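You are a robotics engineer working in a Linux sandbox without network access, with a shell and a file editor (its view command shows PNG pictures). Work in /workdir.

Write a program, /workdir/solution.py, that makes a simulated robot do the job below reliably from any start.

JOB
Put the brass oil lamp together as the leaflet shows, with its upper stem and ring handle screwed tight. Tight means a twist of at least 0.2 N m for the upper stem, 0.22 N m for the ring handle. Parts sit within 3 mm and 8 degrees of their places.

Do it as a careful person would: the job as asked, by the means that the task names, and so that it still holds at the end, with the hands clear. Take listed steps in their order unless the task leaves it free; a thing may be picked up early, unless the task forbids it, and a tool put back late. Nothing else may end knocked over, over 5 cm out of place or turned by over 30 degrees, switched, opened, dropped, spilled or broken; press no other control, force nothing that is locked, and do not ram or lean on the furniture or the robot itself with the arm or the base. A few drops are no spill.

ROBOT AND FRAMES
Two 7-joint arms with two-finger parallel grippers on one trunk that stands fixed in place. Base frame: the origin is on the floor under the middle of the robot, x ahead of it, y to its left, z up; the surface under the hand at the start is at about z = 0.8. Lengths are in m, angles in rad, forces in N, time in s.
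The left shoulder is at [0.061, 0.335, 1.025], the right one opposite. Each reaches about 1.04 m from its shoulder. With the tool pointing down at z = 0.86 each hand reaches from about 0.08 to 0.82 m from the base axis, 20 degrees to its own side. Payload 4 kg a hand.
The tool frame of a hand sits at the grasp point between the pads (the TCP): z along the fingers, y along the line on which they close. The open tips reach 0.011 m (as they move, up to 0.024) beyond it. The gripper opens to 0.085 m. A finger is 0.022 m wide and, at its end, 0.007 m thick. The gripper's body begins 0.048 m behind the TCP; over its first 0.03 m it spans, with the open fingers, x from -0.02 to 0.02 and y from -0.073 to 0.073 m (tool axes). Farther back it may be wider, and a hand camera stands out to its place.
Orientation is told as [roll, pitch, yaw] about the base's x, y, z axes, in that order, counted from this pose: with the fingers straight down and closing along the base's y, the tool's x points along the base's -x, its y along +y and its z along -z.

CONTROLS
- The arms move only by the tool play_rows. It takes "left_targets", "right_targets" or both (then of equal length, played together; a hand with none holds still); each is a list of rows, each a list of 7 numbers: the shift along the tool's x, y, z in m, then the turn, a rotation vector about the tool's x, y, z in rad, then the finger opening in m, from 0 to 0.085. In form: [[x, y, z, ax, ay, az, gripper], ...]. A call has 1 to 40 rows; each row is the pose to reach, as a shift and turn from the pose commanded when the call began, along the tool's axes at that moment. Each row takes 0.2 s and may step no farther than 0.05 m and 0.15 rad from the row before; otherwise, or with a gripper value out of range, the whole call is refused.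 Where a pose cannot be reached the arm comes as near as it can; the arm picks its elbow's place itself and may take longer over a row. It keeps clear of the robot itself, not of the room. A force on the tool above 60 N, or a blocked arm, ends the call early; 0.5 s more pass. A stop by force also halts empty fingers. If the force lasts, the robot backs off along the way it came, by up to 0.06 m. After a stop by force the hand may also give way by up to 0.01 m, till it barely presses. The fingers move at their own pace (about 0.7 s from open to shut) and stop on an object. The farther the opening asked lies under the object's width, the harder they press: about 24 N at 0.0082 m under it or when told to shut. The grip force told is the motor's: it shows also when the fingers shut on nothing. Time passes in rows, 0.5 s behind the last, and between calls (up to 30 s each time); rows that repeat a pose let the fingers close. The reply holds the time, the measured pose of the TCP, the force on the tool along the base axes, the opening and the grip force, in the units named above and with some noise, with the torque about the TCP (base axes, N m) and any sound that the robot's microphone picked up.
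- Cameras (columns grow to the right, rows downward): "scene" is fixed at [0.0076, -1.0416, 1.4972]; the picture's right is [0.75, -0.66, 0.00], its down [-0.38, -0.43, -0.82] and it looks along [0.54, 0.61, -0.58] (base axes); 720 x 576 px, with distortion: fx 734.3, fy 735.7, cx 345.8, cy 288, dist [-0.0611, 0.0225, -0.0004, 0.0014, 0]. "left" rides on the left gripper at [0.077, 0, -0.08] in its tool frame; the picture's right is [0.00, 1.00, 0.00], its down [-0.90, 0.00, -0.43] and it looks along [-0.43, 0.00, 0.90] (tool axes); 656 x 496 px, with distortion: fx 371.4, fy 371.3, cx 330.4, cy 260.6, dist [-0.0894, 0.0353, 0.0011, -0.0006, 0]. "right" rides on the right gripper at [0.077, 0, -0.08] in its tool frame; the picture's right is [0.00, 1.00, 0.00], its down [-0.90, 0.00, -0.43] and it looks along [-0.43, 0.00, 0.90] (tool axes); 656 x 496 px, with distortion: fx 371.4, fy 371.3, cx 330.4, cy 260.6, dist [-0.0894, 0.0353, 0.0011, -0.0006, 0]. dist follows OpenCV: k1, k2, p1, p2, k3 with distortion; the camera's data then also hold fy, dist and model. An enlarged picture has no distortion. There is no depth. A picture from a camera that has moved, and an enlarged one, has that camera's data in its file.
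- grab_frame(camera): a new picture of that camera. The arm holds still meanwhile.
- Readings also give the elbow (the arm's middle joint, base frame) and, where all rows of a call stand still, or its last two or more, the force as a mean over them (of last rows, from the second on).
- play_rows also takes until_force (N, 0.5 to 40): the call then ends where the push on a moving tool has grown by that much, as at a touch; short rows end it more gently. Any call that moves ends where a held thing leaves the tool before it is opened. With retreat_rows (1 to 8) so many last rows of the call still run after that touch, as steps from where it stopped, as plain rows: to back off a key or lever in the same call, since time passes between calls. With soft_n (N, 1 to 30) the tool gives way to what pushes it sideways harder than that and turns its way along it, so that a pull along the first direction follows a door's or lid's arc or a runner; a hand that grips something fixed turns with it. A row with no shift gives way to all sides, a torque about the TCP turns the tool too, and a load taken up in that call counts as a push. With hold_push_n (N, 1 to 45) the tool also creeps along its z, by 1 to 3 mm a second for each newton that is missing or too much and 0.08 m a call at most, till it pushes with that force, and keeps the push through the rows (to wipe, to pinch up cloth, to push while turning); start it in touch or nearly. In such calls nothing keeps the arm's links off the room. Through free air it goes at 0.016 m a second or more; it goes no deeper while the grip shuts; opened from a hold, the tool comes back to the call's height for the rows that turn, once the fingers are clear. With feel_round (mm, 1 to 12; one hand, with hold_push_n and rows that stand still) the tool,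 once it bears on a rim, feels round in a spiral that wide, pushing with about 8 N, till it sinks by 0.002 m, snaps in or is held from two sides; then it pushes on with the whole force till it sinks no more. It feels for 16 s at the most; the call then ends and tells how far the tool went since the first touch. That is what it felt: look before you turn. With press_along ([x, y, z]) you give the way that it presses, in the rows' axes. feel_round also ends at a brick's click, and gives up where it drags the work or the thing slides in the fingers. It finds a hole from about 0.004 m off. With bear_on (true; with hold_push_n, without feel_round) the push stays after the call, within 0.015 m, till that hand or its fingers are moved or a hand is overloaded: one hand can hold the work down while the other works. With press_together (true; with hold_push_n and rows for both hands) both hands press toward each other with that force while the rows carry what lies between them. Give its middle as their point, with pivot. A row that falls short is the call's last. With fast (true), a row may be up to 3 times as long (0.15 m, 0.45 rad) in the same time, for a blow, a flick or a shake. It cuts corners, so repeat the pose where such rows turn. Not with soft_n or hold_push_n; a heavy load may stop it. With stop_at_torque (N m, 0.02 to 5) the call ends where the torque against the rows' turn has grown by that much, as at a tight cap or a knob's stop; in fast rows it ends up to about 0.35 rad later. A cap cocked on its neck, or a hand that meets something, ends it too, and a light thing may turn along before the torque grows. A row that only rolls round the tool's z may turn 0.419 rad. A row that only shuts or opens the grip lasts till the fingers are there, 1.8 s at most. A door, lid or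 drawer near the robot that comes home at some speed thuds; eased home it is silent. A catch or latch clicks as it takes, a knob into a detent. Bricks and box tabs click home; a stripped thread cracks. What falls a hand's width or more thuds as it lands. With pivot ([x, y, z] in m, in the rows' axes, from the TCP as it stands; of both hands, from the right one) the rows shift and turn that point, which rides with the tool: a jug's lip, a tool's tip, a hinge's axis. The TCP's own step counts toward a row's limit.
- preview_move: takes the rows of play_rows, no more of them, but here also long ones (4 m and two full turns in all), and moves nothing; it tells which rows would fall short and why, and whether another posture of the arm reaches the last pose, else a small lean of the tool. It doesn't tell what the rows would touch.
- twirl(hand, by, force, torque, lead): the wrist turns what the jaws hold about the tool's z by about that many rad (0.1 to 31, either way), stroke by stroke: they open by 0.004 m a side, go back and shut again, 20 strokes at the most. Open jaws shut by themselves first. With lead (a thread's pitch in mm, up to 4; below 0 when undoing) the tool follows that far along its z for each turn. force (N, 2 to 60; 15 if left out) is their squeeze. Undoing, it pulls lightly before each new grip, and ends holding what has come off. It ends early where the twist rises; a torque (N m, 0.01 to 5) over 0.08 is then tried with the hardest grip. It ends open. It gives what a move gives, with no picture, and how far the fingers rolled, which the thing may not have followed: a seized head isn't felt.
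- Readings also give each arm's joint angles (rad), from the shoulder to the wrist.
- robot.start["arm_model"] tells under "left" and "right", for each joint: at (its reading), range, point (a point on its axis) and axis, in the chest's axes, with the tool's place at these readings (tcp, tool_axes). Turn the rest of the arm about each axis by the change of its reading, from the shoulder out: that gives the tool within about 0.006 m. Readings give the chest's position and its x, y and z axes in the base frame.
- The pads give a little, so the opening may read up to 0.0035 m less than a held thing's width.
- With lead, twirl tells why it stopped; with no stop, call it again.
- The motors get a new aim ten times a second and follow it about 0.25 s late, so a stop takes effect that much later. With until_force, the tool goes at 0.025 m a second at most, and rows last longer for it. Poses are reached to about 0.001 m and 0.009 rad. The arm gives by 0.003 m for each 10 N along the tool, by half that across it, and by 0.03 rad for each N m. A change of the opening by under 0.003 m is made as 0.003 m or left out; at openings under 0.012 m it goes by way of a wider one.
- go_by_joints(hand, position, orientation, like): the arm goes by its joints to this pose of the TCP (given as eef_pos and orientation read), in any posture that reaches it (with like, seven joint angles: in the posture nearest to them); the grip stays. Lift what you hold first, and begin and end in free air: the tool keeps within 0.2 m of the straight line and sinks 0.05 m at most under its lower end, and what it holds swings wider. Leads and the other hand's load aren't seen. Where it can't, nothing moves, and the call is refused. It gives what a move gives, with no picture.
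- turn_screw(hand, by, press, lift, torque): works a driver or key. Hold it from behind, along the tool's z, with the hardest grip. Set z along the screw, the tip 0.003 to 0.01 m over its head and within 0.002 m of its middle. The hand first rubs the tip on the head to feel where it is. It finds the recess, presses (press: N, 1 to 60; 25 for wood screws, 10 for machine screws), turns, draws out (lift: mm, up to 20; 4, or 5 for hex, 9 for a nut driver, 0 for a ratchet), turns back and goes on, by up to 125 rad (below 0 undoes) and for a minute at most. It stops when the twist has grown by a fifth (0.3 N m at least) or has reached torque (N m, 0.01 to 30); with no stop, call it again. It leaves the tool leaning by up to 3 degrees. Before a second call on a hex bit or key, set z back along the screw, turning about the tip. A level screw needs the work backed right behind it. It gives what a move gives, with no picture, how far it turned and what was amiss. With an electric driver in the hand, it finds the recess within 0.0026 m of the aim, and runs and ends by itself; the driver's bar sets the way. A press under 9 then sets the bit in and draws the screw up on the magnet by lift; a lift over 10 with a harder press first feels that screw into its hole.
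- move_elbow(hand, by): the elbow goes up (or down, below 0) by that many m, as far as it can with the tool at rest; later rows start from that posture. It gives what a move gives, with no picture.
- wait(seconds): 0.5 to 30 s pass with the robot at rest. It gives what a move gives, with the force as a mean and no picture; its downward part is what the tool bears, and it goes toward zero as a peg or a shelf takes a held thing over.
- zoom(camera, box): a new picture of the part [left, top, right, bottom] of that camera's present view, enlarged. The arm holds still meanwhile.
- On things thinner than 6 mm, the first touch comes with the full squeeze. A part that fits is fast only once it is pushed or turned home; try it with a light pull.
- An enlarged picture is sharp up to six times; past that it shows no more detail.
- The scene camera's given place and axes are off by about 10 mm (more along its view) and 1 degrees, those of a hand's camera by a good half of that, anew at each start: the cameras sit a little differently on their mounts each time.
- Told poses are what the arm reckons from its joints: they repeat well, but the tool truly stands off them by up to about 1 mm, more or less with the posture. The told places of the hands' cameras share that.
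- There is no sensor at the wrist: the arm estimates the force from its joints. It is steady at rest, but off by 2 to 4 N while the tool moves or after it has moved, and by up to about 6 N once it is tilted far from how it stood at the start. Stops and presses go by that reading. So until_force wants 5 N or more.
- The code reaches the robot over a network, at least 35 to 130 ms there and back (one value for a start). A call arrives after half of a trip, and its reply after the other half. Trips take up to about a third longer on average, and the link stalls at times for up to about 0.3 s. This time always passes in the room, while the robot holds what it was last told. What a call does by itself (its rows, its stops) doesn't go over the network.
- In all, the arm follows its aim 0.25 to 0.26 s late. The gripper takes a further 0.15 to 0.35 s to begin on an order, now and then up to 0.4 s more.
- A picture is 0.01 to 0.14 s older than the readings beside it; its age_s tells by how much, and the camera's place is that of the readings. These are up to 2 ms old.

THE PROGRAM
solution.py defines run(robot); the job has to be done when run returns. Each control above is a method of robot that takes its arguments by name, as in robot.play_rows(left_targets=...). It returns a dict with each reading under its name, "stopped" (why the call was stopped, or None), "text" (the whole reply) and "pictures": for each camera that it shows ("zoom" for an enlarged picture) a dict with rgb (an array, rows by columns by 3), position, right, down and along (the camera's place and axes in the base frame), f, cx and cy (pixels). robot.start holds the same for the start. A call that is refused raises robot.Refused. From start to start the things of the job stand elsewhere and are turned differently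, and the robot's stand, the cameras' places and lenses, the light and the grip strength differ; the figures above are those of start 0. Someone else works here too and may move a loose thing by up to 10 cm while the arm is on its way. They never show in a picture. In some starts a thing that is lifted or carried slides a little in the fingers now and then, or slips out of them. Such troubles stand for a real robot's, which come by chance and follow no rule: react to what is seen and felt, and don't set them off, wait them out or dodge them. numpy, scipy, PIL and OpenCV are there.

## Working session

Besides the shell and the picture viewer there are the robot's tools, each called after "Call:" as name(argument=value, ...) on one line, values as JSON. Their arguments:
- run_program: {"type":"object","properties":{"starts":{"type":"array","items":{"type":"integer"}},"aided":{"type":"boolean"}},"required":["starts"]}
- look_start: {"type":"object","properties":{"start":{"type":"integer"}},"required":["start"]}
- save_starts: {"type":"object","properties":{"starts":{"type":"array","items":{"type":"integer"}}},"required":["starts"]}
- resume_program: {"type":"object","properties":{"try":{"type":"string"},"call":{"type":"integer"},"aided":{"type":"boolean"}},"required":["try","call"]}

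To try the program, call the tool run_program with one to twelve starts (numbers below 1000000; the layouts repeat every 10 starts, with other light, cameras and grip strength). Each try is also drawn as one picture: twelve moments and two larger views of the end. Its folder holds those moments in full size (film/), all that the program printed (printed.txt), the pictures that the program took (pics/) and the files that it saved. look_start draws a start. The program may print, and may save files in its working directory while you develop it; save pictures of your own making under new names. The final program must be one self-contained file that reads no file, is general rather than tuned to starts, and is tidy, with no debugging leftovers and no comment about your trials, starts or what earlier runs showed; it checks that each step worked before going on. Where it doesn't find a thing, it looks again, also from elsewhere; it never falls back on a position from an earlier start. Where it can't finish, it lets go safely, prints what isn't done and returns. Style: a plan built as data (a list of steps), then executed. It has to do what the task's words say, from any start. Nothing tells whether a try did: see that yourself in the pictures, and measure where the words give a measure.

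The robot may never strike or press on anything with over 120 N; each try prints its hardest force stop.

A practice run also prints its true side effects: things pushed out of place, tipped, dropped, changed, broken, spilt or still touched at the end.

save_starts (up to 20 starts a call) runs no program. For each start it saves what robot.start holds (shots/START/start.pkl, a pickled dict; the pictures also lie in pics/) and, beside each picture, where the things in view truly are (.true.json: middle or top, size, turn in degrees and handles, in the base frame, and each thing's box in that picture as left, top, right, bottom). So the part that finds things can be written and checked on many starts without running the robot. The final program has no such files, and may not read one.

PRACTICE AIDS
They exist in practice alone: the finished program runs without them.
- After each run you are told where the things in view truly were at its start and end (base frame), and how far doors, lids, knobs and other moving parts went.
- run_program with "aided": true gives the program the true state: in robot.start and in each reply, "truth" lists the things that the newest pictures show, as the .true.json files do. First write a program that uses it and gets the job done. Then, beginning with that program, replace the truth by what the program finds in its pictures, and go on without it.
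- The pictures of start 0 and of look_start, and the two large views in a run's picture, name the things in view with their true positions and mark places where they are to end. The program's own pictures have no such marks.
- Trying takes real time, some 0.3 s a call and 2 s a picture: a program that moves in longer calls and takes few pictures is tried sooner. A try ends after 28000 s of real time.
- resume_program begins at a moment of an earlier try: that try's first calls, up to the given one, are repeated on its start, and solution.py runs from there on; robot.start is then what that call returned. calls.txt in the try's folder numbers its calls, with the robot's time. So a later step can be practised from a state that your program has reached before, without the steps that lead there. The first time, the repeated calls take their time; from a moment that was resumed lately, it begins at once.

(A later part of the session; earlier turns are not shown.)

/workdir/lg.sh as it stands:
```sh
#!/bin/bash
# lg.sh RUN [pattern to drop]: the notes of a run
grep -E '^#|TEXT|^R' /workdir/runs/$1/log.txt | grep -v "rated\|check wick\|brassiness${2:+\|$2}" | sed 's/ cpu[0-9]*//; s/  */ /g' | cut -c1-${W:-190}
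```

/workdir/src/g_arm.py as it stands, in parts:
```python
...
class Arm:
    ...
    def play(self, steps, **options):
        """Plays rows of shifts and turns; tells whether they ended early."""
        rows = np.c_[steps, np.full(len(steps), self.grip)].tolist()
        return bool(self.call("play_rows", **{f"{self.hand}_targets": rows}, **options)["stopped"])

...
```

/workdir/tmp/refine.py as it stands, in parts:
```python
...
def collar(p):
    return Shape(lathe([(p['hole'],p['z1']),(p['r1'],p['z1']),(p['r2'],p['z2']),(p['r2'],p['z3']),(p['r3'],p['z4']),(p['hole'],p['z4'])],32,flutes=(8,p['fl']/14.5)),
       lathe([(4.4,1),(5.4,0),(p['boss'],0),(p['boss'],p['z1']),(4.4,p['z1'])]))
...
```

```bash
cd /workdir
W=170 ./lg.sh 031_start40 "check\|CHECKPOINT\|over\|entry\|slide" | head -130
```

```text
# 74 sites 17 (lamp foot oil font drip pan shade bar lamp shade lamp shade font lid upper stem ring handle baluster brass bead fluted collar wick holder wick holder wick 
# 142 spot [553.92 -90. 800.46] [649.74 -60.16 801.9 ] (0.01 0.45)
# 142 plan font lid left 1.11 w20 | tilt 10 az -75 camz 0.17 open 38 c 0.15 | tilt 10 az -15 camz 0.17 open 38 c 0.15
# 149 pick font lid left [0.94] [266.] [ 0.39 -0.18 -0.02] 0.00
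# 152 gripped 20.00 20.00 35.2
# 159 plan lamp foot right 0.39 w8 | tilt 30 az 45 camz 0.50 open 26 c 0.16 | tilt 30 az 45 camz 0.50 open 26 c 0.16
# 165 pick lamp foot right [0.95] [404.] [-0.13 -1.31 0.01] -0.00
# 168 gripped 8.10 7.80 35.1
# 176 plan baluster left 1.06 w32 | tilt 50 az 45 camz 0.77 open 50 c 0.37 | tilt 50 az -105 camz 0.77 open 50 c 0.38
# 184 pick baluster left [0.81] [205.] [-1.03 -0.92 0.01] -0.00
# 187 gripped 32.70 32.50 34.8
# 189 SETBACK mount the baluster the baluster slipped out of the fingers
# 233 sites 5 (baluster wick holder wick holder wick holder)
# 263 plan baluster left 1.22 w32 | tilt 40 az 62 camz -0.64 open 50 c 0.25 | tilt 40 az 15 camz -0.64 open 50 c 0.37
# 268 pick baluster left [0.85] [229.] [0.24 0.41 0.11] 0.00
# 271 gripped 30.80 32.50 34.5
# 278 sight baluster [0.9 0.85] [ 1.28 0.11 -1.72] [-0.39 0.49 0.34] lamp [0.76 0.68] [66. 62.] [0.44 1.06 0.65] -0.00
# 288 plan drip pan left 1.33 w24 | tilt 30 az -45 camz 0.50 open 42 c 0.18 | tilt 30 az -60 camz 0.50 open 42 c 0.38
# 295 pick drip pan left [0.9] [354.] [-1.34 0.63 -0.01] 0.00
# 298 gripped 24.80 24.20 34.6
# 305 sight drip pan [0.59 0.54] [-0.56 0.08 1.3 ] [ 0.19 -1.01 0.25] lamp [0.87 0.77] [177. 100.] [ 0.53 1.15 -0.89] -0.00
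# 314 plan brass bead left 1.82 w27 | tilt 9 az -16 camz -0.12 open 45 c 0.29 | tilt 50 az -90 camz 0.77 open 45 c 1.19
# 319 pick brass bead left [0.87] [141.] [ 0. -0.68 -0. ] -1.00
# 322 gripped 27.30 27.00 35.2
# 329 sight brass bead [0.86 0.88] [0.35 0.35 0.18] [-0.3 1.39 0.2 ] lamp [0.55 0.91] [27. 68.] [ 0.38 -0.04 0.17] 0.00
# 338 plan oil font left 0.40 w55 | tilt 20 az -90 camz 0.34 open 73 c 0.12 | tilt 20 az -75 camz 0.34 open 73 c 0.11
# 343 pick oil font left [0.64] [970.] [-0.33 1.29 -0.09] 0.02
# 346 gripped 56.70 55.40 34.6
# 353 sight oil font [0.64 0.6 ] [-0.73 -0.36 0.48] [-0.43 -0.3 -0.19] lamp [0.58 0.95] [ 27. 104.] [-0.18 0.03 -0.58] -0.00
# 362 plan wick holder left 1.89 w16 | tilt 0 az -123 camz 0.00 open 34 c 0.09 | tilt 0 az 152 camz -0.00 open 34 c 0.85
# 367 pick wick holder left [0.78] [88.] [0.17 0.3 0. ] 0.00
# 370 gripped 15.70 15.80 34.9
# 377 sight wick holder [0.8 0.87] [-0.63 0.06 0.34] [ 0.46 -0.18 -0.01] lamp [0.77 0.82] [225. 234.] [0.33 0.29 0.32] 0.09
# 386 plan wick holder left 2.08 w16 | tilt 10 az -45 camz 0.17 open 34 c 0.18 | tilt 10 az -45 camz 0.17 open 34 c 0.94
# 390 pick wick holder left [0.79] [92.] [-0.26 0.31 0.01] 0.00
# 393 gripped 15.70 15.80 34.5
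# 401 sight wick holder [0.77 0.74] [-0.04 0.05 0.01] [0.28 0.2 0.04] lamp [0.61 0.71] [468. 523.] [ 0.22 -0.28 -0.27] -0.04
# 410 plan wick holder left 2.20 w16 | tilt 10 az -32 camz 0.17 open 34 c 0.26 | tilt 10 az -30 camz 0.17 open 34 c 1.04
# 414 pick wick holder left [0.78] [91.] [-0.25 0.14 0.01] 0.00
# 417 gripped 15.90 15.80 34.6
# 424 sight wick holder [0.76 0.95] [-0.68 -0.01 -0.33] [-0.04 0.27 -0.01] lamp [0.67 0.78] [166. 291.] [-0.43 0.01 0.2 ] -0.04
# 433 plan wick holder left 2.09 w16 | tilt 10 az -30 camz 0.17 open 34 c 0.16 | tilt 10 az -45 camz 0.17 open 34 c 0.98
# 437 pick wick holder left [0.8] [92.] [-0.99 -0.07 0.01] 0.00
# 440 gripped 16.50 15.80 35.1
# 447 sight wick holder [0.65 0.96] [ 0.19 -0.1 0.3 ] [ 0.54 -0.27 0.13] lamp [0.59 0.91] [426. 127.] [-0.01 -0.07 -0.08] -0.09
# 456 plan font lid left 1.14 w20 | tilt 10 az -15 camz 0.17 open 38 c 0.12 | tilt 10 az -45 camz 0.17 open 38 c 0.21
# 461 pick font lid left [0.91] [268.] [-0.08 0.46 0.04] 0.00
# 464 gripped 19.20 20.00 34.6
# 472 sight font lid [0.82 0.87] [-0.13 -0.04 -0.73] [-0.09 0.12 -0. ] lamp [0.83 0.79] [103. 62.] [-0.74 -0.23 -0.2 ] -0.00
# 481 plan upper stem right 2.02 w26 | tilt 43 az -34 camz -0.67 open 44 c 1.17 | tilt 50 az 75 camz 0.77 open 44 c 0.73
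# 490 pick upper stem right [0.81] [223.] [-1.65 1.07 -0.08] -0.05
# 493 gripped 25.10 26.20 34.9
# 502 sight upper stem [0.7 0.79] [-0.11 0.47 1.54] [-0.17 -4.41 0.7 ] lamp [0.85 0.6 ] [86. 38.] [ 1.73 -1.15 -0.08] -0.00
# 502 SETBACK mount the upper stem the upper stem has slid in the fingers
# 507 sight upper stem [0.73 0.73] [-0.02 -0.16 0.43] [ 0.03 -0.21 -0.27] lamp [0.86 0.78] [117. 36.] [-0.05 -0. 0.57] 0.00
# 515 screw right 0.16 [ 0.24 0.64 -0.45 1.01 0.26 1.54 0.17]
# 523 pick upper stem right [0.79 0.81] [242. 215.] [-0.52 0.41 0.24] 0.00
# 528 wring 3.14 True twist -0.03 [ 555.65 -91.25 1000.5 ] 2.59
# 531 wring 0.07 False twist 0.02 [ 555.65 -91.25 1000.5 ] 2.53
# 536 wring 3.14 False twist 0.02 [ 554.85 -89.45 1000.6 ] 2.42
# 541 wring 3.14 False twist 0.12 [555.6 -89.2 999.65] 2.42
# 546 wring 3.14 True twist -0.04 [555.6 -89.2 999.65] 4.70
# 549 wring 0.07 False twist 0.02 [555.6 -89.2 999.65] 4.64
# 552 wring 3.14 False twist 0.15 [555.6 -89.35 999.2 ] 1.80
# 555 wring 0.07 False twist 0.00 [555.6 -89.35 999.2 ] 1.74
# 560 wring 3.14 False twist -0.04 [555.45 -89.35 997.85] 1.65
# 565 wring 3.14 False twist -0.03 [555.65 -89.4 997.05] 1.64
# 570 wring 3.14 False twist -0.02 [555.65 -89.3 996.35] 1.61
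# 575 wring 3.14 False twist -0.02 [555.6 -89.3 995.25] 1.59
# 580 wring 3.14 True twist -0.24 [555.6 -89.3 995.25] 2.48
# 583 wring 0.07 True twist 0.04 [555.6 -89.3 995.25] 2.43
# 588 wring 3.14 True twist -0.20 [555.6 -89.3 995.25] 5.33
# 591 wring 0.07 True twist 0.14 [555.6 -89.3 995.25] 5.28
# 594 wring 0.07 True twist 0.02 [555.6 -89.3 995.25] 5.27
# 597 wring 0.07 True twist 0.04 [555.6 -89.3 995.25] 5.24
# 600 wring 0.07 True twist 0.04 [555.6 -89.3 995.25] 5.23
# 603 wring 0.07 True twist 0.06 [555.6 -89.3 995.25] 5.22
# 606 wring 0.07 True twist 0.06 [555.6 -89.3 995.25] 5.21
# 609 wring 0.07 False twist 0.35 [555.6 -89.3 995.25] 5.14
# 612 wring 0.50 True twist 0.04 [555.6 -89.3 995.25] 5.14
# 615 wring 0.50 False twist 0.10 [555.6 -89.3 995.25] 4.67
# 618 wring 0.50 True twist 0.03 [555.6 -89.3 995.25] 4.41
# 621 wring 0.50 False twist 0.12 [555.6 -89.3 995.25] 3.95
# 624 shoved oil font [0.27 0.8 0.1 ] -6.97
# 624 plan shade bar right 1.81 w20 | tilt 10 az 29 camz 0.17 open 38 c 0.16 | tilt 10 az 56 camz 0.17 open 38 c 0.74
# 630 pick shade bar right [0.82] [555.] [-0.38 -1.38 -0.12] -0.13
# 633 gripped 20.80 20.00 34.8
# 640 sight shade bar [0.79 0.68] [0.93 0.3 0.02] [-0.13 0.31 -0.09] lamp [0.74 0.79] [153. 225.] [-0.25 -0.8 -0.05] -0.00
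# 649 plan fluted collar right 1.19 w27 | tilt 10 az -20 camz 0.17 open 45 c 0.15 | tilt 10 az 68 camz 0.17 open 45 c 0.36
# 654 pick fluted collar right [0.76] [201.] [-1.17 -1.38 0.02] -0.14
# 657 gripped 25.90 27.00 34.7
# 664 sight fluted collar [0.78 0.76] [-0.1 0.36 -0.24] [-0.15 0.55 0.16] lamp [0.73 0.8 ] [113. 54.] [-0.11 -0.89 0.05] -0.00
# 673 plan ring handle None
# 673 plan ring handle right 4.76 w22 | tilt 1 az 76 camz 0.03 open 40 c 0.24 | tilt 2 az 17 camz 0.02 open 40 c 3.79
# 678 pick ring handle right [0.85] [265.] [ 0.64 -1.11 -0.06] -0.18
# 681 gripped 22.70 22.00 34.5
# 687 plan ring handle None
# 687 plan ring handle right 5.07 w22 | tilt 11 az -23 camz 0.19 open 40 c 0.08 | tilt 11 az -23 camz 0.19 open 40 c 3.61
# 690 pick ring handle right [0.77] [268.] [-0.59 -0.34 0.05] -0.62
# 693 gripped 22.70 22.00 34.8
# 699 plan ring handle None
# 699 plan ring handle right 5.54 w22 | tilt 11 az -23 camz 0.19 open 40 c 0.07 | tilt 11 az -23 camz 0.19 open 40 c 3.60
# 702 pick ring handle right [0.77] [268.] [-0.5 -1.63 0.05] -0.20
# 705 gripped 21.90 22.00 35.0
# 711 SETBACK mount the ring handle there is no way to bring the ring handle to its place
# 711 plan ring handle None
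# 711 plan ring handle left 5.26 w22 | tilt 61 az -28 camz 0.88 open 40 c 0.49 | tilt 61 az -43 camz 0.88 open 40 c 3.96
# 721 pick ring handle left [0.88] [251.] [1.46 1.7 0.05] 2.69
# 724 gripped 22.70 22.00 34.7
# 730 plan ring handle None
# 730 plan ring handle right 5.64 w22 | tilt 61 az -43 camz 0.88 open 40 c 0.65 | tilt 61 az -43 camz 0.88 open 40 c 4.18
# 739 pick ring handle right [0.8] [251.] [-0.74 -1.5 0.15] 0.12
# 742 gripped 22.70 22.00 35.1
# 748 plan ring handle None
# 748 plan ring handle right 5.72 w22 | tilt 61 az -43 camz 0.88 open 40 c 0.44 | tilt 61 az -43 camz 0.88 open 40 c 3.97
# 751 pick ring handle right [0.83] [251.] [-0.43 -0.1 0.12] 0.10
# 754 gripped 22.70 22.00 34.8
# 760 SETBACK mount the ring handle there is no way to bring the ring handle to its place
# 760 plan ring handle None
# 760 plan ring handle left 5.49 w22 | tilt 31 az -42 camz 0.52 open 40 c 0.29 | tilt 31 az -57 camz 0.52 open 40 c 3.79
# 769 pick ring handle left [0.78] [275.] [ 0.96 -0.04 -0.02] -0.40
# 772 gripped 22.70 22.00 35.0
 TEXT left hand out of reach, approached as far as the arm can: row 3 (row 3: the arm would meet the other arm; short by 0.003 m and 0.0 rad)
# 773 SETBACK mount the ring handle the left arm fell short
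 TEXT left hand out of reach, approached as far as the arm can: row 1 (row 1: the arm would meet the other arm; short by 0.017 m and 0.0 rad)
# 774 SETBACK mount the ring handle the left arm fell short
 TEXT left hand out of reach, approached as far as the arm can: row 1 (row 1: the arm would meet the other arm; short by 0.017 m and 0.0 rad)
# 775 SETBACK mount the ring handle the left arm fell short
 TEXT left hand out of reach, approached as far as the arm can: row 1 (row 1: the arm would meet the other arm; short by 0.017 m and 0.0 rad)
# 776 SETBACK mount the ring handle the left arm fell short
```

View /workdir/runs/031_start40/film.png

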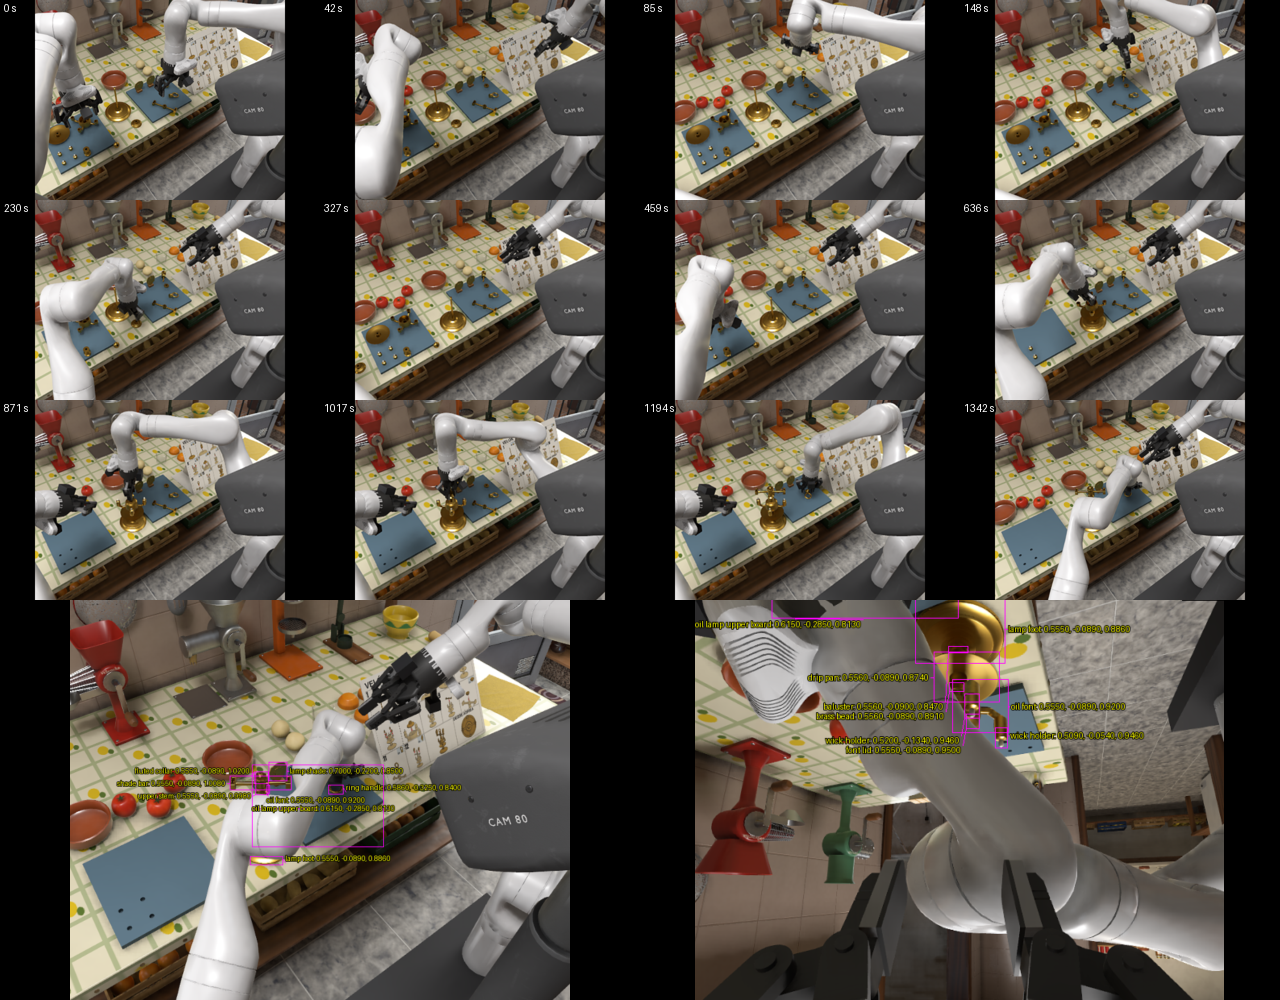

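```bash
cd /workdir && ls -l --time-style=full-iso runs/031_start4*/log.txt runs/031_start4*/film.png | awk '{print $7,$9}'; for s in 41 43 45; do echo == $s; W=150 ./lg.sh 031_start$s "CHECKPOINT" | grep "wring\|screw\|SETBACK\|shoved\|plan upper\|plan ring\|plan fluted" | awk '{$1="";print}' | sed 's/wring //; s/twist //; s/False/-/; s/True/STOP/' | cut -c1-130 | head -90; done
```

```text
00:00:00.000000000 runs/031_start40/film.png
06:24:22.418552725 runs/031_start40/log.txt
00:00:00.000000000 runs/031_start41/film.png
06:48:58.760068328 runs/031_start41/log.txt
00:00:00.000000000 runs/031_start42/film.png
05:52:37.256313281 runs/031_start42/log.txt
00:00:00.000000000 runs/031_start43/film.png
06:26:55.660863031 runs/031_start43/log.txt
00:00:00.000000000 runs/031_start45/film.png
06:40:26.310761422 runs/031_start45/log.txt
== 41
 387 plan upper stem right 1.41 w26 | tilt 23 az 2 camz -0.38 open 44 c 0.28 | tilt 70 az 105 camz 0.94 open 44 c 0.50
 410 shoved lamp foot [-7.74 0.18 0. ] -0.00
 410 shoved oil font [ 6.86 -0.76 -0.25] 0.22
 418 shoved lamp foot [ 6.38 -0.27 0.06] -0.00
 418 screw right 0.19 [ 0.4 0.84 -0.37 0.62 0.27 1.71 0.17]
 429 3.14 - 0.01 [ 598.28 -29.78 1000.53] 0.58
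 434 3.14 - -0.03 [598.43 -29.73 999.58] 0.60
 439 3.14 - -0.02 [598.28 -29.83 998.63] 0.61
 444 3.14 - 0.06 [598.43 -29.73 998.18] 0.59
 449 3.14 - -0.03 [598.53 -29.78 997.53] 0.59
 454 3.14 - -0.06 [598.58 -29.83 996.48] 0.58
 459 3.14 - -0.03 [598.58 -29.68 995.88] 0.58
 464 3.14 - 0.00 [598.43 -29.98 995.03] 0.58
 469 3.14 STOP -0.33 [598.43 -29.98 995.03] 2.89
 472 0.07 STOP 0.02 [598.43 -29.98 995.03] 2.85
 475 3.14 STOP -0.07 [598.43 -29.98 995.03] 2.85
 478 0.07 STOP -0.01 [598.43 -29.98 995.03] 2.82
 483 3.14 STOP 0.03 [598.43 -29.98 995.03] 5.82
 486 0.07 STOP 0.06 [598.43 -29.98 995.03] 5.82
 489 3.14 STOP 0.03 [598.43 -29.98 995.03] 5.81
 492 0.07 STOP 0.08 [598.43 -29.98 995.03] 5.80
 495 0.07 STOP 0.04 [598.43 -29.98 995.03] 5.79
 498 0.07 STOP 0.05 [598.43 -29.98 995.03] 5.79
 501 0.07 STOP 0.09 [598.43 -29.98 995.03] 5.79
 504 0.07 STOP 0.08 [598.43 -29.98 995.03] 5.79
 507 0.07 STOP 0.18 [598.43 -29.98 995.03] 5.79
 510 0.07 STOP 0.03 [598.43 -29.98 995.03] 5.78
 513 0.07 STOP 0.03 [598.43 -29.98 995.03] 5.78
 516 0.07 STOP 0.04 [598.43 -29.98 995.03] 5.78
 519 0.07 STOP 0.05 [598.43 -29.98 995.03] 5.78
 522 3.14 STOP 0.02 [598.43 -29.98 995.03] 5.77
 525 0.07 STOP 0.10 [598.43 -29.98 995.03] 5.77
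 528 0.07 STOP 0.06 [598.43 -29.98 995.03] 5.76
 531 0.07 STOP 0.11 [598.43 -29.98 995.03] 5.76
 534 0.07 STOP 0.09 [598.43 -29.98 995.03] 5.76
 537 0.07 STOP 0.05 [598.43 -29.98 995.03] 5.75
 540 0.07 STOP 0.09 [598.43 -29.98 995.03] 5.75
 543 0.07 STOP 0.10 [598.43 -29.98 995.03] 5.75
 546 0.07 STOP 0.05 [598.43 -29.98 995.03] 5.75
 549 0.07 STOP 0.08 [598.43 -29.98 995.03] 5.75
 552 0.07 STOP 0.07 [598.43 -29.98 995.03] 5.74
 555 3.14 STOP 0.04 [598.43 -29.98 995.03] 5.74
 558 0.07 STOP 0.05 [598.43 -29.98 995.03] 5.74
 561 3.14 STOP 0.06 [598.43 -29.98 995.03] 5.73
 564 0.07 STOP 0.05 [598.43 -29.98 995.03] 5.73
 567 3.14 STOP 0.11 [598.43 -29.98 995.03] 5.73
 570 0.07 STOP 0.13 [598.43 -29.98 995.03] 5.72
 573 0.07 STOP 0.08 [598.43 -29.98 995.03] 5.72
 576 0.07 STOP 0.05 [598.43 -29.98 995.03] 5.72
 579 0.07 STOP 0.05 [598.43 -29.98 995.03] 5.72
 582 0.07 STOP 0.05 [598.43 -29.98 995.03] 5.72
 585 0.07 STOP 0.08 [598.43 -29.98 995.03] 5.72
 588 0.07 STOP 0.05 [598.43 -29.98 995.03] 5.71
 591 0.07 STOP 0.06 [598.43 -29.98 995.03] 5.71
 594 0.07 STOP 0.04 [598.43 -29.98 995.03] 5.70
 597 0.07 STOP 0.05 [598.43 -29.98 995.03] 5.71
 600 3.14 STOP 0.05 [598.43 -29.98 995.03] 5.71
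 603 0.07 STOP 0.14 [598.43 -29.98 995.03] 5.71
 606 0.07 STOP 0.03 [598.43 -29.98 995.03] 5.71
 609 0.07 STOP 0.03 [598.43 -29.98 995.03] 5.70
 612 0.07 STOP 0.04 [598.43 -29.98 995.03] 5.70
 615 0.07 STOP 0.03 [598.43 -29.98 995.03] 5.70
 618 0.07 STOP 0.05 [598.43 -29.98 995.03] 5.70
 621 0.07 STOP -0.15 [598.43 -29.98 995.03] 5.69
 624 0.07 - 0.28 [598.43 -29.98 995.03] 5.63
 627 0.07 - 0.41 [598.43 -29.98 995.03] 5.57
 630 0.50 STOP -0.13 [598.43 -29.98 995.03] 5.57
 633 0.50 STOP -0.09 [598.43 -29.98 995.03] 5.56
 636 0.50 STOP -0.09 [598.43 -29.98 995.03] 5.55
 639 0.50 STOP -0.09 [598.43 -29.98 995.03] 5.55
 642 shoved oil font [-6.71 0.65 -0.31] 3.41
 663 SETBACK screw the upper stem not in its seat: wick holder, wick holder, wick holder
 777 SETBACK mount the wick holder there is no way to take the wick holder
 861 SETBACK mount the wick holder there is no way to take the wick holder
 945 SETBACK mount the wick holder there is no way to take the wick holder
 1044 SETBACK mount the wick holder there is no way to take the wick holder
 1125 SETBACK mount the wick holder there is no way to take the wick holder
 1208 SETBACK mount the wick holder there is no way to take the wick holder
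 1290 SETBACK mount the wick holder there is no way to take the wick holder
== 43
 385 plan upper stem right 1.13 w26 | tilt 36 az -23 camz -0.55 open 44 c 0.37 | tilt 30 az 45 camz 0.50 open 44 c 0.32
 408 shoved lamp foot [-3.37 -0.15 -0.11] -0.00
 408 screw right 0.21 [ 0.38 0.8 -0.38 0.69 0.27 1.68 0.17]
 421 3.14 - 0.08 [596.16 -37.73 999.27] 0.60
 426 3.14 STOP 0.07 [596.16 -37.73 999.27] 2.05
 429 0.07 - 0.02 [596.16 -37.73 999.27] 1.99
 434 3.14 STOP -0.01 [596.16 -37.73 999.27] 3.86
 437 0.07 - 0.00 [596.16 -37.73 999.27] 3.80
 440 3.14 - 0.16 [596.16 -38.03 998.12] 0.85
 443 0.07 - 0.02 [596.16 -38.03 998.12] 0.79
 448 3.14 - 0.01 [596.01 -37.98 997.07] 0.78
 453 3.14 - -0.05 [596.06 -38.13 996.77] 0.76
 458 3.14 - 0.19 [596.11 -37.98 996.07] 0.75
 461 0.07 - 0.02 [596.11 -37.98 996.07] 0.69
 466 3.14 - 0.01 [595.91 -38.03 995.17] 0.66
 471 3.14 STOP -0.03 [595.91 -38.03 995.17] 1.83
 474 0.07 - 0.04 [595.91 -38.03 995.17] 1.77
 479 3.14 STOP -0.31 [595.91 -38.03 995.17] 2.50
 482 0.07 STOP -0.22 [595.91 -38.03 995.17] 2.49
 487 3.14 STOP -0.22 [595.91 -38.03 995.17] 5.47
 490 0.07 STOP -0.01 [595.91 -38.03 995.17] 5.44
 493 3.14 STOP -0.45 [595.91 -38.03 995.17] 5.42
 496 0.07 STOP 0.02 [595.91 -38.03 995.17] 5.39
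 499 3.14 STOP 0.02 [595.91 -38.03 995.17] 5.37
 502 0.07 STOP 0.06 [595.91 -38.03 995.17] 5.36
 505 3.14 STOP 0.18 [595.91 -38.03 995.17] 5.34
 508 0.07 STOP 0.04 [595.91 -38.03 995.17] 5.34
 511 3.14 STOP 0.11 [595.91 -38.03 995.17] 5.34
 514 0.07 STOP 0.03 [595.91 -38.03 995.17] 5.34
 517 3.14 STOP 0.04 [595.91 -38.03 995.17] 5.34
 520 0.07 STOP 0.06 [595.91 -38.03 995.17] 5.33
 523 3.14 STOP 0.06 [595.91 -38.03 995.17] 5.33
 526 0.07 STOP 0.04 [595.91 -38.03 995.17] 5.33
 529 3.14 STOP 0.10 [595.91 -38.03 995.17] 5.33
 532 0.07 STOP 0.03 [595.91 -38.03 995.17] 5.33
 535 3.14 STOP 0.08 [595.91 -38.03 995.17] 5.33
 538 0.07 STOP 0.03 [595.91 -38.03 995.17] 5.33
 541 3.14 STOP 0.11 [595.91 -38.03 995.17] 5.33
 544 0.07 STOP 0.00 [595.91 -38.03 995.17] 5.33
 545 SETBACK screw the upper stem the upper stem does not get tight
 545 screw right 0.22 [ 0.37 0.8 -0.38 0.71 0.27 1.66 0.69]
 556 3.14 STOP -0.19 [595.36 -38.63 995.37] 3.68
 559 0.07 STOP -0.21 [595.36 -38.63 995.37] 3.63
 562 3.14 STOP 0.10 [595.36 -38.63 995.37] 3.27
 565 0.07 STOP 0.06 [595.36 -38.63 995.37] 3.27
 568 3.14 STOP 0.06 [595.36 -38.63 995.37] 3.26
 571 0.07 STOP 0.10 [595.36 -38.63 995.37] 3.26
 574 0.07 STOP 0.10 [595.36 -38.63 995.37] 3.26
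 577 0.07 STOP 0.07 [595.36 -38.63 995.37] 3.26
 580 0.07 STOP 0.06 [595.36 -38.63 995.37] 3.25
 583 0.07 STOP 0.11 [595.36 -38.63 995.37] 3.25
 586 0.07 STOP 0.09 [595.36 -38.63 995.37] 3.25
 589 0.07 STOP 0.11 [595.36 -38.63 995.37] 3.24
 592 0.07 STOP 0.08 [595.36 -38.63 995.37] 3.24
 595 0.07 STOP 0.04 [595.36 -38.63 995.37] 3.24
 598 0.07 STOP 0.06 [595.36 -38.63 995.37] 3.23
 601 3.14 STOP 0.09 [595.36 -38.63 995.37] 3.22
 604 0.07 STOP 0.09 [595.36 -38.63 995.37] 3.22
 607 0.07 STOP 0.08 [595.36 -38.63 995.37] 3.23
 610 0.07 STOP 0.11 [595.36 -38.63 995.37] 3.23
 613 0.07 STOP 0.08 [595.36 -38.63 995.37] 3.22
 616 0.07 STOP 0.11 [595.36 -38.63 995.37] 3.22
 619 0.07 STOP 0.15 [595.36 -38.63 995.37] 3.22
 622 0.07 STOP 0.09 [595.36 -38.63 995.37] 3.22
 625 0.07 STOP 0.07 [595.36 -38.63 995.37] 3.22
 628 0.07 STOP 0.08 [595.36 -38.63 995.37] 3.21
 631 0.07 STOP 0.04 [595.36 -38.63 995.37] 3.21
 634 3.14 STOP 0.09 [595.36 -38.63 995.37] 3.22
 637 0.07 STOP 0.06 [595.36 -38.63 995.37] 3.21
 640 3.14 STOP 0.10 [595.36 -38.63 995.37] 3.21
 643 0.07 STOP 0.08 [595.36 -38.63 995.37] 3.20
 646 0.07 STOP 0.08 [595.36 -38.63 995.37] 3.19
 649 0.07 STOP 0.10 [595.36 -38.63 995.37] 3.19
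 652 0.07 STOP 0.11 [595.36 -38.63 995.37] 3.19
 655 0.07 STOP 0.10 [595.36 -38.63 995.37] 3.19
 658 0.07 STOP 0.06 [595.36 -38.63 995.37] 3.19
 661 0.07 STOP 0.05 [595.36 -38.63 995.37] 3.19
 664 0.07 STOP 0.07 [595.36 -38.63 995.37] 3.19
 667 0.07 STOP 0.09 [595.36 -38.63 995.37] 3.18
 670 0.07 STOP 0.04 [595.36 -38.63 995.37] 3.18
 673 3.14 STOP 0.08 [595.36 -38.63 995.37] 3.18
 676 0.07 STOP 0.01 [595.36 -38.63 995.37] 3.18
 679 3.14 STOP 0.08 [595.36 -38.63 995.37] 3.18
 682 0.07 STOP 0.03 [595.36 -38.63 995.37] 3.17
 685 3.14 STOP 0.06 [595.36 -38.63 995.37] 3.17
 688 0.07 STOP -0.04 [595.36 -38.63 995.37] 3.17
 691 3.14 STOP -0.11 [595.36 -38.63 995.37] 3.17
 694 0.07 STOP -0.14 [595.36 -38.63 995.37] 3.17
 697 3.14 STOP -0.16 [595.36 -38.63 995.37] 3.16
 700 0.07 STOP -0.23 [595.36 -38.63 995.37] 3.15
== 45
 386 plan upper stem right 1.67 w8 | tilt 6 az -25 camz -0.05 open 26 c 0.42 | tilt 90 az 60 camz 1.00 open 26 c 0.27
 413 screw left 0.21 [ 0.24 0.76 -0.4 0.79 0.27 1.64 -0.26]
 427 3.14 - -0.04 [608.79 105.56 999.79] 0.62
 432 3.14 - -0.02 [609.34 105.11 999.04] 0.60
 437 3.14 - -0.03 [609.39 105.16 998.04] 0.62
 442 3.14 STOP -0.02 [609.39 105.16 998.04] 1.80
 445 0.07 - 0.02 [609.39 105.16 998.04] 1.74
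 450 3.14 - 0.07 [609.39 105.11 997.04] 1.73
 455 3.14 - 0.01 [609.49 105.16 996.54] 1.71
 460 3.14 - -0.02 [609.59 105.06 995.74] 1.69
 465 3.14 STOP -0.01 [609.59 105.06 995.74] 3.40
 468 0.07 - 0.01 [609.59 105.06 995.74] 3.34
 471 3.14 - -0.02 [609.39 105.06 994.84] 0.60
 476 3.14 STOP -0.09 [609.39 105.06 994.84] 2.79
 479 0.07 - 0.08 [609.39 105.06 994.84] 2.72
 484 3.14 STOP -0.47 [609.39 105.06 994.84] 5.22
 487 0.07 STOP -0.03 [609.39 105.06 994.84] 5.16
 490 3.14 STOP -0.05 [609.39 105.06 994.84] 5.14
 493 0.07 STOP 0.00 [609.39 105.06 994.84] 5.13
 496 3.14 STOP 0.01 [609.39 105.06 994.84] 5.12
 499 0.07 STOP 0.07 [609.39 105.06 994.84] 5.11
 502 3.14 STOP 0.07 [609.39 105.06 994.84] 5.10
 505 0.07 STOP 0.09 [609.39 105.06 994.84] 5.09
 508 0.07 STOP 0.07 [609.39 105.06 994.84] 5.08
 511 0.07 STOP 0.06 [609.39 105.06 994.84] 5.08
 514 0.07 STOP 0.14 [609.39 105.06 994.84] 5.07
 517 0.07 STOP 0.11 [609.39 105.06 994.84] 5.07
 520 0.07 STOP 0.05 [609.39 105.06 994.84] 5.07
 523 0.07 STOP 0.07 [609.39 105.06 994.84] 5.07
 526 0.07 STOP 0.05 [609.39 105.06 994.84] 5.07
 529 0.07 STOP 0.08 [609.39 105.06 994.84] 5.07
 532 0.07 STOP 0.15 [609.39 105.06 994.84] 5.06
 535 3.14 STOP 0.04 [609.39 105.06 994.84] 5.06
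 538 0.07 STOP 0.10 [609.39 105.06 994.84] 5.05
 541 0.07 STOP 0.09 [609.39 105.06 994.84] 5.05
 544 0.07 STOP 0.07 [609.39 105.06 994.84] 5.04
 547 0.07 STOP 0.07 [609.39 105.06 994.84] 5.04
 550 0.07 STOP 0.07 [609.39 105.06 994.84] 5.03
 553 0.07 STOP 0.09 [609.39 105.06 994.84] 5.02
 556 0.07 STOP 0.02 [609.39 105.06 994.84] 5.00
 559 0.07 STOP 0.00 [609.39 105.06 994.84] 5.00
 562 0.07 STOP 0.04 [609.39 105.06 994.84] 4.99
 565 0.07 STOP 0.07 [609.39 105.06 994.84] 4.99
 568 3.14 STOP 0.09 [609.39 105.06 994.84] 4.98
 571 0.07 STOP 0.03 [609.39 105.06 994.84] 4.98
 574 3.14 STOP 0.03 [609.39 105.06 994.84] 4.97
 577 0.07 STOP 0.04 [609.39 105.06 994.84] 4.96
 580 3.14 STOP 0.03 [609.39 105.06 994.84] 4.96
 583 0.07 STOP 0.02 [609.39 105.06 994.84] 4.96
 586 3.14 STOP 0.04 [609.39 105.06 994.84] 4.96
 589 0.07 STOP 0.01 [609.39 105.06 994.84] 4.95
 592 3.14 STOP -0.20 [609.39 105.06 994.84] 4.95
 595 0.07 STOP -0.22 [609.39 105.06 994.84] 4.93
 596 SETBACK screw the upper stem the upper stem does not get tight
 596 screw left 0.21 [ 0.39 0.72 0. 0.82 -0. 1.6 -0.39]
 607 3.14 STOP -0.25 [607.89 104.76 994.19] 3.20
 610 0.07 STOP -0.04 [607.89 104.76 994.19] 3.16
 613 3.14 STOP 0.06 [607.89 104.76 994.19] 3.15
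 616 0.07 STOP 0.07 [607.89 104.76 994.19] 3.14
 619 3.14 STOP 0.10 [607.89 104.76 994.19] 3.13
 622 0.07 STOP 0.06 [607.89 104.76 994.19] 3.13
 625 3.14 STOP 0.10 [607.89 104.76 994.19] 3.11
 628 0.07 STOP 0.10 [607.89 104.76 994.19] 3.11
 631 0.07 STOP 0.08 [607.89 104.76 994.19] 3.10
 634 0.07 STOP 0.10 [607.89 104.76 994.19] 3.10
 637 0.07 STOP 0.09 [607.89 104.76 994.19] 3.09
 640 0.07 STOP 0.09 [607.89 104.76 994.19] 3.08
 643 0.07 STOP 0.11 [607.89 104.76 994.19] 3.08
 646 0.07 STOP 0.08 [607.89 104.76 994.19] 3.08
 649 0.07 STOP 0.08 [607.89 104.76 994.19] 3.08
 652 0.07 STOP 0.07 [607.89 104.76 994.19] 3.07
 655 0.07 STOP 0.10 [607.89 104.76 994.19] 3.07
 658 3.14 STOP 0.08 [607.89 104.76 994.19] 3.07
 661 0.07 STOP 0.07 [607.89 104.76 994.19] 3.06
 664 3.14 STOP 0.10 [607.89 104.76 994.19] 3.06
 667 0.07 STOP 0.09 [607.89 104.76 994.19] 3.05
 670 0.07 STOP 0.07 [607.89 104.76 994.19] 3.05
 673 0.07 STOP 0.08 [607.89 104.76 994.19] 3.05
 676 0.07 STOP 0.08 [607.89 104.76 994.19] 3.05
 679 0.07 STOP 0.06 [607.89 104.76 994.19] 3.04
 682 0.07 STOP 0.06 [607.89 104.76 994.19] 3.04
 685 0.07 STOP 0.10 [607.89 104.76 994.19] 3.03
 688 0.07 STOP 0.10 [607.89 104.76 994.19] 3.02
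 691 0.07 STOP 0.09 [607.89 104.76 994.19] 3.02
 694 0.07 STOP 0.09 [607.89 104.76 994.19] 3.01
 697 3.14 STOP 0.09 [607.89 104.76 994.19] 3.01
 700 0.07 STOP 0.09 [607.89 104.76 994.19] 3.00
 703 0.07 STOP 0.15 [607.89 104.76 994.19] 3.00
 706 0.07 STOP 0.09 [607.89 104.76 994.19] 3.00
 709 0.07 STOP 0.08 [607.89 104.76 994.19] 2.99
```

```bash
cd /workdir && awk '$1>=462 && $1<=500 || /TEXT/ && f {print} {f=($1>=462 && $1<=500)}' runs/031_start41/log.txt | sed 's/play_rows //; s/  */ /g' | cut -c1-230; echo; awk '$1>=617 && $1<=641' runs/031_start41/log.txt | sed 's/play_rows //; s/  */ /g' | cut -c1-200
```

```text
462 t774 r n1 [0. 0. 0. 0. 0. 0. 0.] -> [598.2 -30.2 995.3] F [0.3 0. 0.5] M [-0.2 0. -0.07] gap 26.4/41 
463 t779 r n16 [ 0. 0. 0.8 0. 0. 179.31 0. ] {'stop_at_torque': 0.23} -> [598.9 -29.8 994.5] F [-0.8 1.4 0.6] M [-0.14 -0.07 -0.04] gap 26.4/41 
464 t781 r n1 [ 0. 0. 0. 0. 0. 0. 44.] -> [599.2 -30.3 994.3] F [0.1 0.4 0.2] M [-0.23 0.03 -0.04] gap 44.4/0 
465 t784 r n8 [ -0. -0. -0. -0. -0. -180.01 44. ] -> [599. -30.2 994.3] F [ 0.6 -0.2 0.6] M [-0.1 0.13 0.06] gap 44.4/0 
466 t785 r n1 [ 0.1 -0.48 -0. 0. 0. 0. 44. ] -> [598.8 -30.1 994.2] F [ 0.6 -0.3 0.5] M [-0.09 0.12 0.06] gap 44.4/0 
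467 t787 r n1 [0. 0. 0. 0. 0. 0. 0.] -> [598.6 -30. 994.4] F [ 1.4 -0.1 0.8] M [-0.08 0.21 0.11] gap 26.4/41 
468 t788 r n16 [ 0. 0. 0.8 0. 0. 179.48 0. ] {'stop_at_torque': 0.23} -> [598.4 -30. 994.3] F [ 0. -0.4 1.3] M [-0.14 -0.05 -0.32] gap 25.6/41 stopped in row 5 (right hand): the torque grew by the amount asked; the commanded pose 
469 t790 r n1 [ 0. 0. 0. 0. 0. 0. 44.] -> [598.4 -30. 994.3] F [ 0.4 -0.7 1.3] M [-0.07 0.02 0.01] gap 44.8/0 
470 t791 r n1 [0. 0. 0. 0. 0. 0. 0.] -> [598.4 -30. 994.3] F [ 0.3 -0.7 1.4] M [-0.12 -0.02 0.01] gap 25.6/41 
471 t792 r n2 [0. 0. 0.02 0. 0. 4.01 0. ] {'stop_at_torque': 0.42} -> [598.3 -30.1 994.3] F [ 0.5 -0.3 0.8] M [-0.05 0. 0.13] gap 25.6/41 stopped in row 2 (right hand): the torque grew by the amount asked; the commanded pose is no
472 t794 r n1 [ 0. 0. 0. 0. 0. 0. 44.] -> [598.3 -30.1 994.3] F [ 0.4 -0.3 0.7] M [-0.06 -0.02 0.11] gap 44.8/0 
473 t796 r n1 [0. 0. 0. 0. 0. 0. 0.] -> [598.3 -30.1 994.4] F [0.3 0. 1.1] M [-0.1 0.03 0.13] gap 25.6/40 
474 t796 r n13 [ 0. 0. 0.62 0. 0. 140.4 0. ] {'stop_at_torque': 0.23} -> [598.1 -30.1 994.1] F [-0.4 -0.2 0.4] M [-0.23 -0.1 -0.04] gap 25.6/40 stopped in row 2 (right hand): the torque grew by the amount asked; the commanded pose
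475 t798 r n1 [ 0. 0. 0. 0. 0. 0. 44.] -> [598.1 -30.1 994.1] F [-0.2 -0.3 0.3] M [-0.09 -0.02 0.03] gap 44.8/0 
476 t800 r n1 [0. 0. 0. 0. 0. 0. 0.] -> [598.1 -30.1 994.2] F [ 0.2 -0.1 0.4] M [ 0.1 0.07 -0.01] gap 25.6/40 
477 t801 r n2 [0. 0. 0.02 0. 0. 4.01 0. ] {'stop_at_torque': 0.42} -> [598.1 -30.1 994.2] F [ 0.4 -0.1 0.1] M [-0.1 0.17 0.03] gap 25.6/41 stopped in row 2 (right hand): the torque grew by the amount asked; the commanded pose is n
478 t802 r n1 [ 0. 0. 0. 0. 0. 0. 44.] -> [598.1 -30.1 994.2] F [ 0.5 -0.2 0.1] M [-0.1 0.17 0.04] gap 43.6/0 
479 t806 r n8 [ -0. -0. -0. -0. -0. -180.01 44. ] -> [598.2 -30.4 994.2] F [0. 0.2 0.8] M [-0.11 0.1 0.01] gap 43.6/0 
480 t807 r n1 [-0.51 0.14 -0. 0. 0. 0. 44. ] -> [598.2 -30.2 994.6] F [0. 0.3 0.8] M [-0.1 0.09 0.02] gap 43.6/0 
481 t808 r n1 [0. 0. 0. 0. 0. 0. 0.] -> [598. -30.1 994.8] F [-0.5 0.7 0.8] M [-0.02 0.08 0.08] gap 25.6/41 
482 t809 r n16 [ 0. 0. 0.8 0. 0. 180.01 0. ] {'stop_at_torque': 0.23} -> [598. -30.1 994.6] F [ 0.1 -0.3 0.1] M [-0.01 0.05 -0.05] gap 25.6/40 stopped in row 2 (right hand): the torque grew by the amount asked; the commanded pose 
483 t810 r n1 [ 0. 0. 0. 0. 0. 0. 44.] -> [598.1 -30.1 994.6] F [ 0.1 -0.4 0. ] M [ 0. 0.05 -0.08] gap 44.0/0 
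484 t812 r n1 [0. 0. 0. 0. 0. 0. 0.] -> [598. -30.1 994.7] F [ 0.2 -0.4 0.3] M [-0.01 0.07 -0.06] gap 25.6/41 
485 t813 r n2 [0. 0. 0.02 0. 0. 4.01 0. ] {'stop_at_torque': 0.42} -> [598. -30.1 994.7] F [ 0.4 -0.5 0.5] M [-0.13 0.07 -0.01] gap 25.6/41 stopped in row 2 (right hand): the torque grew by the amount asked; the commanded pose is 
486 t814 r n1 [ 0. 0. 0. 0. 0. 0. 44.] -> [598. -30.1 994.7] F [ 0.5 -0.1 0.6] M [-0.15 0.06 -0.07] gap 44.0/0 
487 t816 r n1 [0. 0. 0. 0. 0. 0. 0.] -> [598. -30.1 994.7] F [0.5 0. 0.8] M [-0.23 0.04 -0.05] gap 25.6/41 
488 t817 r n16 [ 0. 0. 0.8 0. 0. 180.01 0. ] {'stop_at_torque': 0.23} -> [598. -30.1 994.7] F [ 0.7 -0.1 0.7] M [-0.15 0.1 0.04] gap 25.6/40 stopped in row 2 (right hand): the torque grew by the amount asked; the commanded pose is
489 t818 r n1 [ 0. 0. 0. 0. 0. 0. 44.] -> [597.9 -30.1 994.7] F [ 0.6 -0.1 0.5] M [-0.15 0.12 0.01] gap 44.0/0 
490 t820 r n1 [0. 0. 0. 0. 0. 0. 0.] -> [598. -30.1 994.7] F [ 0.6 -0.1 0.6] M [-0.2 0.1 0.05] gap 25.6/41 
491 t821 r n2 [0. 0. 0.02 0. 0. 4.01 0. ] {'stop_at_torque': 0.42} -> [597.9 -30.2 994.7] F [-0.4 1.3 1.4] M [-0.3 0. 0.13] gap 25.6/40 stopped in row 2 (right hand): the torque grew by the amount asked; the commanded pose is now 
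492 t822 r n1 [ 0. 0. 0. 0. 0. 0. 44.] -> [597.9 -30.1 994.7] F [-0.5 1.4 1.4] M [-0.34 0.01 0.05] gap 44.0/0 
493 t824 r n1 [0. 0. 0. 0. 0. 0. 0.] -> [597.9 -30.1 994.8] F [-0.3 1.4 1.7] M [-0.25 0.04 0.11] gap 25.6/41 
494 t825 r n2 [0. 0. 0.02 0. 0. 4.01 0. ] {'stop_at_torque': 0.42} -> [597.8 -30.2 994.8] F [0.5 0.5 0.7] M [-0.07 0.11 0.11] gap 25.6/41 stopped in row 2 (right hand): the torque grew by the amount asked; the commanded pose is no
495 t826 r n1 [ 0. 0. 0. 0. 0. 0. 44.] -> [597.8 -30.3 994.8] F [0.3 0.6 0.8] M [-0.14 0.09 0.07] gap 44.0/0 
496 t827 r n1 [0. 0. 0. 0. 0. 0. 0.] -> [597.8 -30.2 994.8] F [0.2 0.6 0.8] M [-0.08 0.09 0.1 ] gap 25.6/41 
497 t828 r n2 [0. 0. 0.02 0. 0. 4.01 0. ] {'stop_at_torque': 0.42} -> [597.7 -30.3 994.8] F [0.3 0.6 0.6] M [-0.27 0.09 0.07] gap 25.6/41 stopped in row 2 (right hand): the torque grew by the amount asked; the commanded pose is no
498 t830 r n1 [ 0. 0. 0. 0. 0. 0. 44.] -> [597.7 -30.4 994.8] F [0.3 0.2 0.5] M [-0.19 0.12 0.02] gap 44.0/0 
499 t831 r n1 [0. 0. 0. 0. 0. 0. 0.] -> [597.7 -30.3 994.8] F [0.3 0.4 0.7] M [-0.19 0.12 0. ] gap 25.6/40 
500 t832 r n2 [0. 0. 0.02 0. 0. 4.01 0. ] {'stop_at_torque': 0.42} -> [597.6 -30.3 994.8] F [ 0.7 -0.1 1.1] M [-0.15 0.15 0.06] gap 25.6/41 stopped in row 2 (right hand): the torque grew by the amount asked; the commanded pose is 

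617 t982 r n2 [0. 0. 0.02 0. 0. 4.01 0. ] {'stop_at_torque': 0.42} -> [595.8 -31. 996.9] F [ 0.9 -0.1 1.3] M [-0.32 0.13 0.01] gap 25.6/41 stopped in row 2 (right hand): the torque grew by the amount 
618 t983 r n1 [ 0. 0. 0. 0. 0. 0. 44.] -> [595.8 -31. 996.9] F [ 1.1 -0.2 0.9] M [-0.26 0.13 -0.04] gap 44.0/0 
619 t985 r n1 [0. 0. 0. 0. 0. 0. 0.] -> [595.6 -30.9 997.2] F [ 1.1 -0.2 1.1] M [-0.25 0.11 -0.01] gap 25.6/41 
620 t986 r n2 [0. 0. 0.02 0. 0. 4.01 0. ] {'stop_at_torque': 0.42} -> [595.8 -30.9 999.4] F [ 0.1 -1. 3.6] M [-0.03 0.04 -0.11] gap 23.2/41 stopped in row 2 (right hand): the torque grew by the amount
621 t988 r n1 [ 0. 0. 0. 0. 0. 0. 44.] -> [595.6 -31.1 997.4] F [ 0.3 -0.5 0. ] M [0. 0.14 0.04] gap 44.0/0 
622 t989 r n1 [0. 0. 0. 0. 0. 0. 0.] -> [595.8 -30.9 999.8] F [-0.2 -0.7 5.4] M [-0.12 -0.02 0.01] gap 23.2/41 
623 t990 r n2 [0. 0. 0.02 0. 0. 4.01 0. ] {'stop_at_torque': 0.42} -> [595.9 -30.7 999.7] F [-0.1 -1.1 3.9] M [-0.1 -0.05 0.33] gap 22.8/41 
624 t992 r n1 [ 0. 0. 0. 0. 0. 0. 44.] -> [595.9 -30.7 999.7] F [-0.6 -0.5 0. ] M [-0.07 -0.04 0.05] gap 44.0/0 
625 t994 r n1 [0. 0. 0. 0. 0. 0. 0.] -> [595.9 -30.7 999.8] F [-0.4 -0.5 0. ] M [-0.03 -0.01 0.08] gap 22.8/41 
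626 t995 r n2 [0. 0. 0.02 0. 0. 4.01 0. ] {'stop_at_torque': 0.42} -> [595.9 -30.5 999.7] F [ 0.4 -0.6 5.9] M [-0.08 0.14 0.28] gap 23.2/41 
627 t996 r n1 [ 0. 0. 0. 0. 0. 0. 44.] -> [595.9 -30.5 999.7] F [-0.1 -0.1 1. ] M [-0.05 0.11 -0.13] gap 44.0/0 
628 t998 r n1 [0. 0. 0. 0. 0. 0. 0.] -> [595.9 -30.5 999.7] F [-0.2 -0.2 1.4] M [ 0.1 0.15 -0.13] gap 23.2/41 
629 t999 r n40 [ 0. 0. 0.13 0. 0. 28.65 0. ] {'stop_at_torque': 0.42} -> [595.9 -30.5 999.7] F [ 0.1 0. -0.1] M [-0.07 0.05 -0.22] gap 23.2/41 stopped in row 3 (right hand): the torque grew by the amo
630 t1001 r n1 [ 0. 0. 0. 0. 0. 0. 44.] -> [595.8 -30.5 999.7] F [-0.1 -0.5 -0.2] M [-0.07 0.08 -0.09] gap 44.0/0 
631 t1002 r n1 [0. 0. 0. 0. 0. 0. 0.] -> [595.9 -30.5 999.8] F [ 0. -0.5 -0.1] M [ 0.04 0.09 -0.12] gap 23.2/40 
632 t1003 r n40 [ 0. 0. 0.13 0. 0. 28.65 0. ] {'stop_at_torque': 0.42} -> [595.8 -30.4 999.8] F [ 0. 0. -0.1] M [-0.28 0.1 -0.14] gap 23.2/41 stopped in row 3 (right hand): the torque grew by the amou
633 t1005 r n1 [ 0. 0. 0. 0. 0. 0. 44.] -> [595.8 -30.5 999.8] F [ 0.2 -0.2 -0.2] M [-0.21 0.12 -0.05] gap 44.0/0 
634 t1006 r n1 [0. 0. 0. 0. 0. 0. 0.] -> [595.8 -30.4 999.8] F [ 0. -0.3 0. ] M [-0.21 0.17 -0.09] gap 23.2/41 
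635 t1007 r n40 [ 0. 0. 0.13 0. 0. 28.65 0. ] {'stop_at_torque': 0.42} -> [595.8 -30.4 999.8] F [-0.3 -0.5 -0.3] M [-0.14 0.12 -0.15] gap 23.2/40 stopped in row 3 (right hand): the torque grew by the 
636 t1009 r n1 [ 0. 0. 0. 0. 0. 0. 44.] -> [595.8 -30.4 999.8] F [ 0. -0.6 -0.3] M [-0.14 0.12 -0.06] gap 44.0/0 
637 t1010 r n1 [0. 0. 0. 0. 0. 0. 0.] -> [595.8 -30.4 999.8] F [-0.1 -0.2 -0.2] M [-0.27 0.11 -0.12] gap 23.2/41 
638 t1011 r n40 [ 0. 0. 0.13 0. 0. 28.65 0. ] {'stop_at_torque': 0.42} -> [595.7 -30.4 999.8] F [-0.7 -0.3 -0.4] M [-0.19 0.08 -0.16] gap 23.2/40 stopped in row 3 (right hand): the torque grew by the 
639 t1013 r n1 [ 0. 0. 0. 0. 0. 0. 44.] -> [595.7 -30.4 999.9] F [-0.5 -0.5 -0.4] M [-0.15 0.08 -0.07] gap 44.0/0 
640 t1014 r n4 [ -0.54 -0.09 -45. 0. 0. 0. 44. ] -> [ 595.5 -30.3 1045. ] F [-0.2 -1.6 -0.8] M [-0.03 0.05 -0.04] gap 44.0/0 
641 zoom l {'box': [186, 86, 467, 299]}
```

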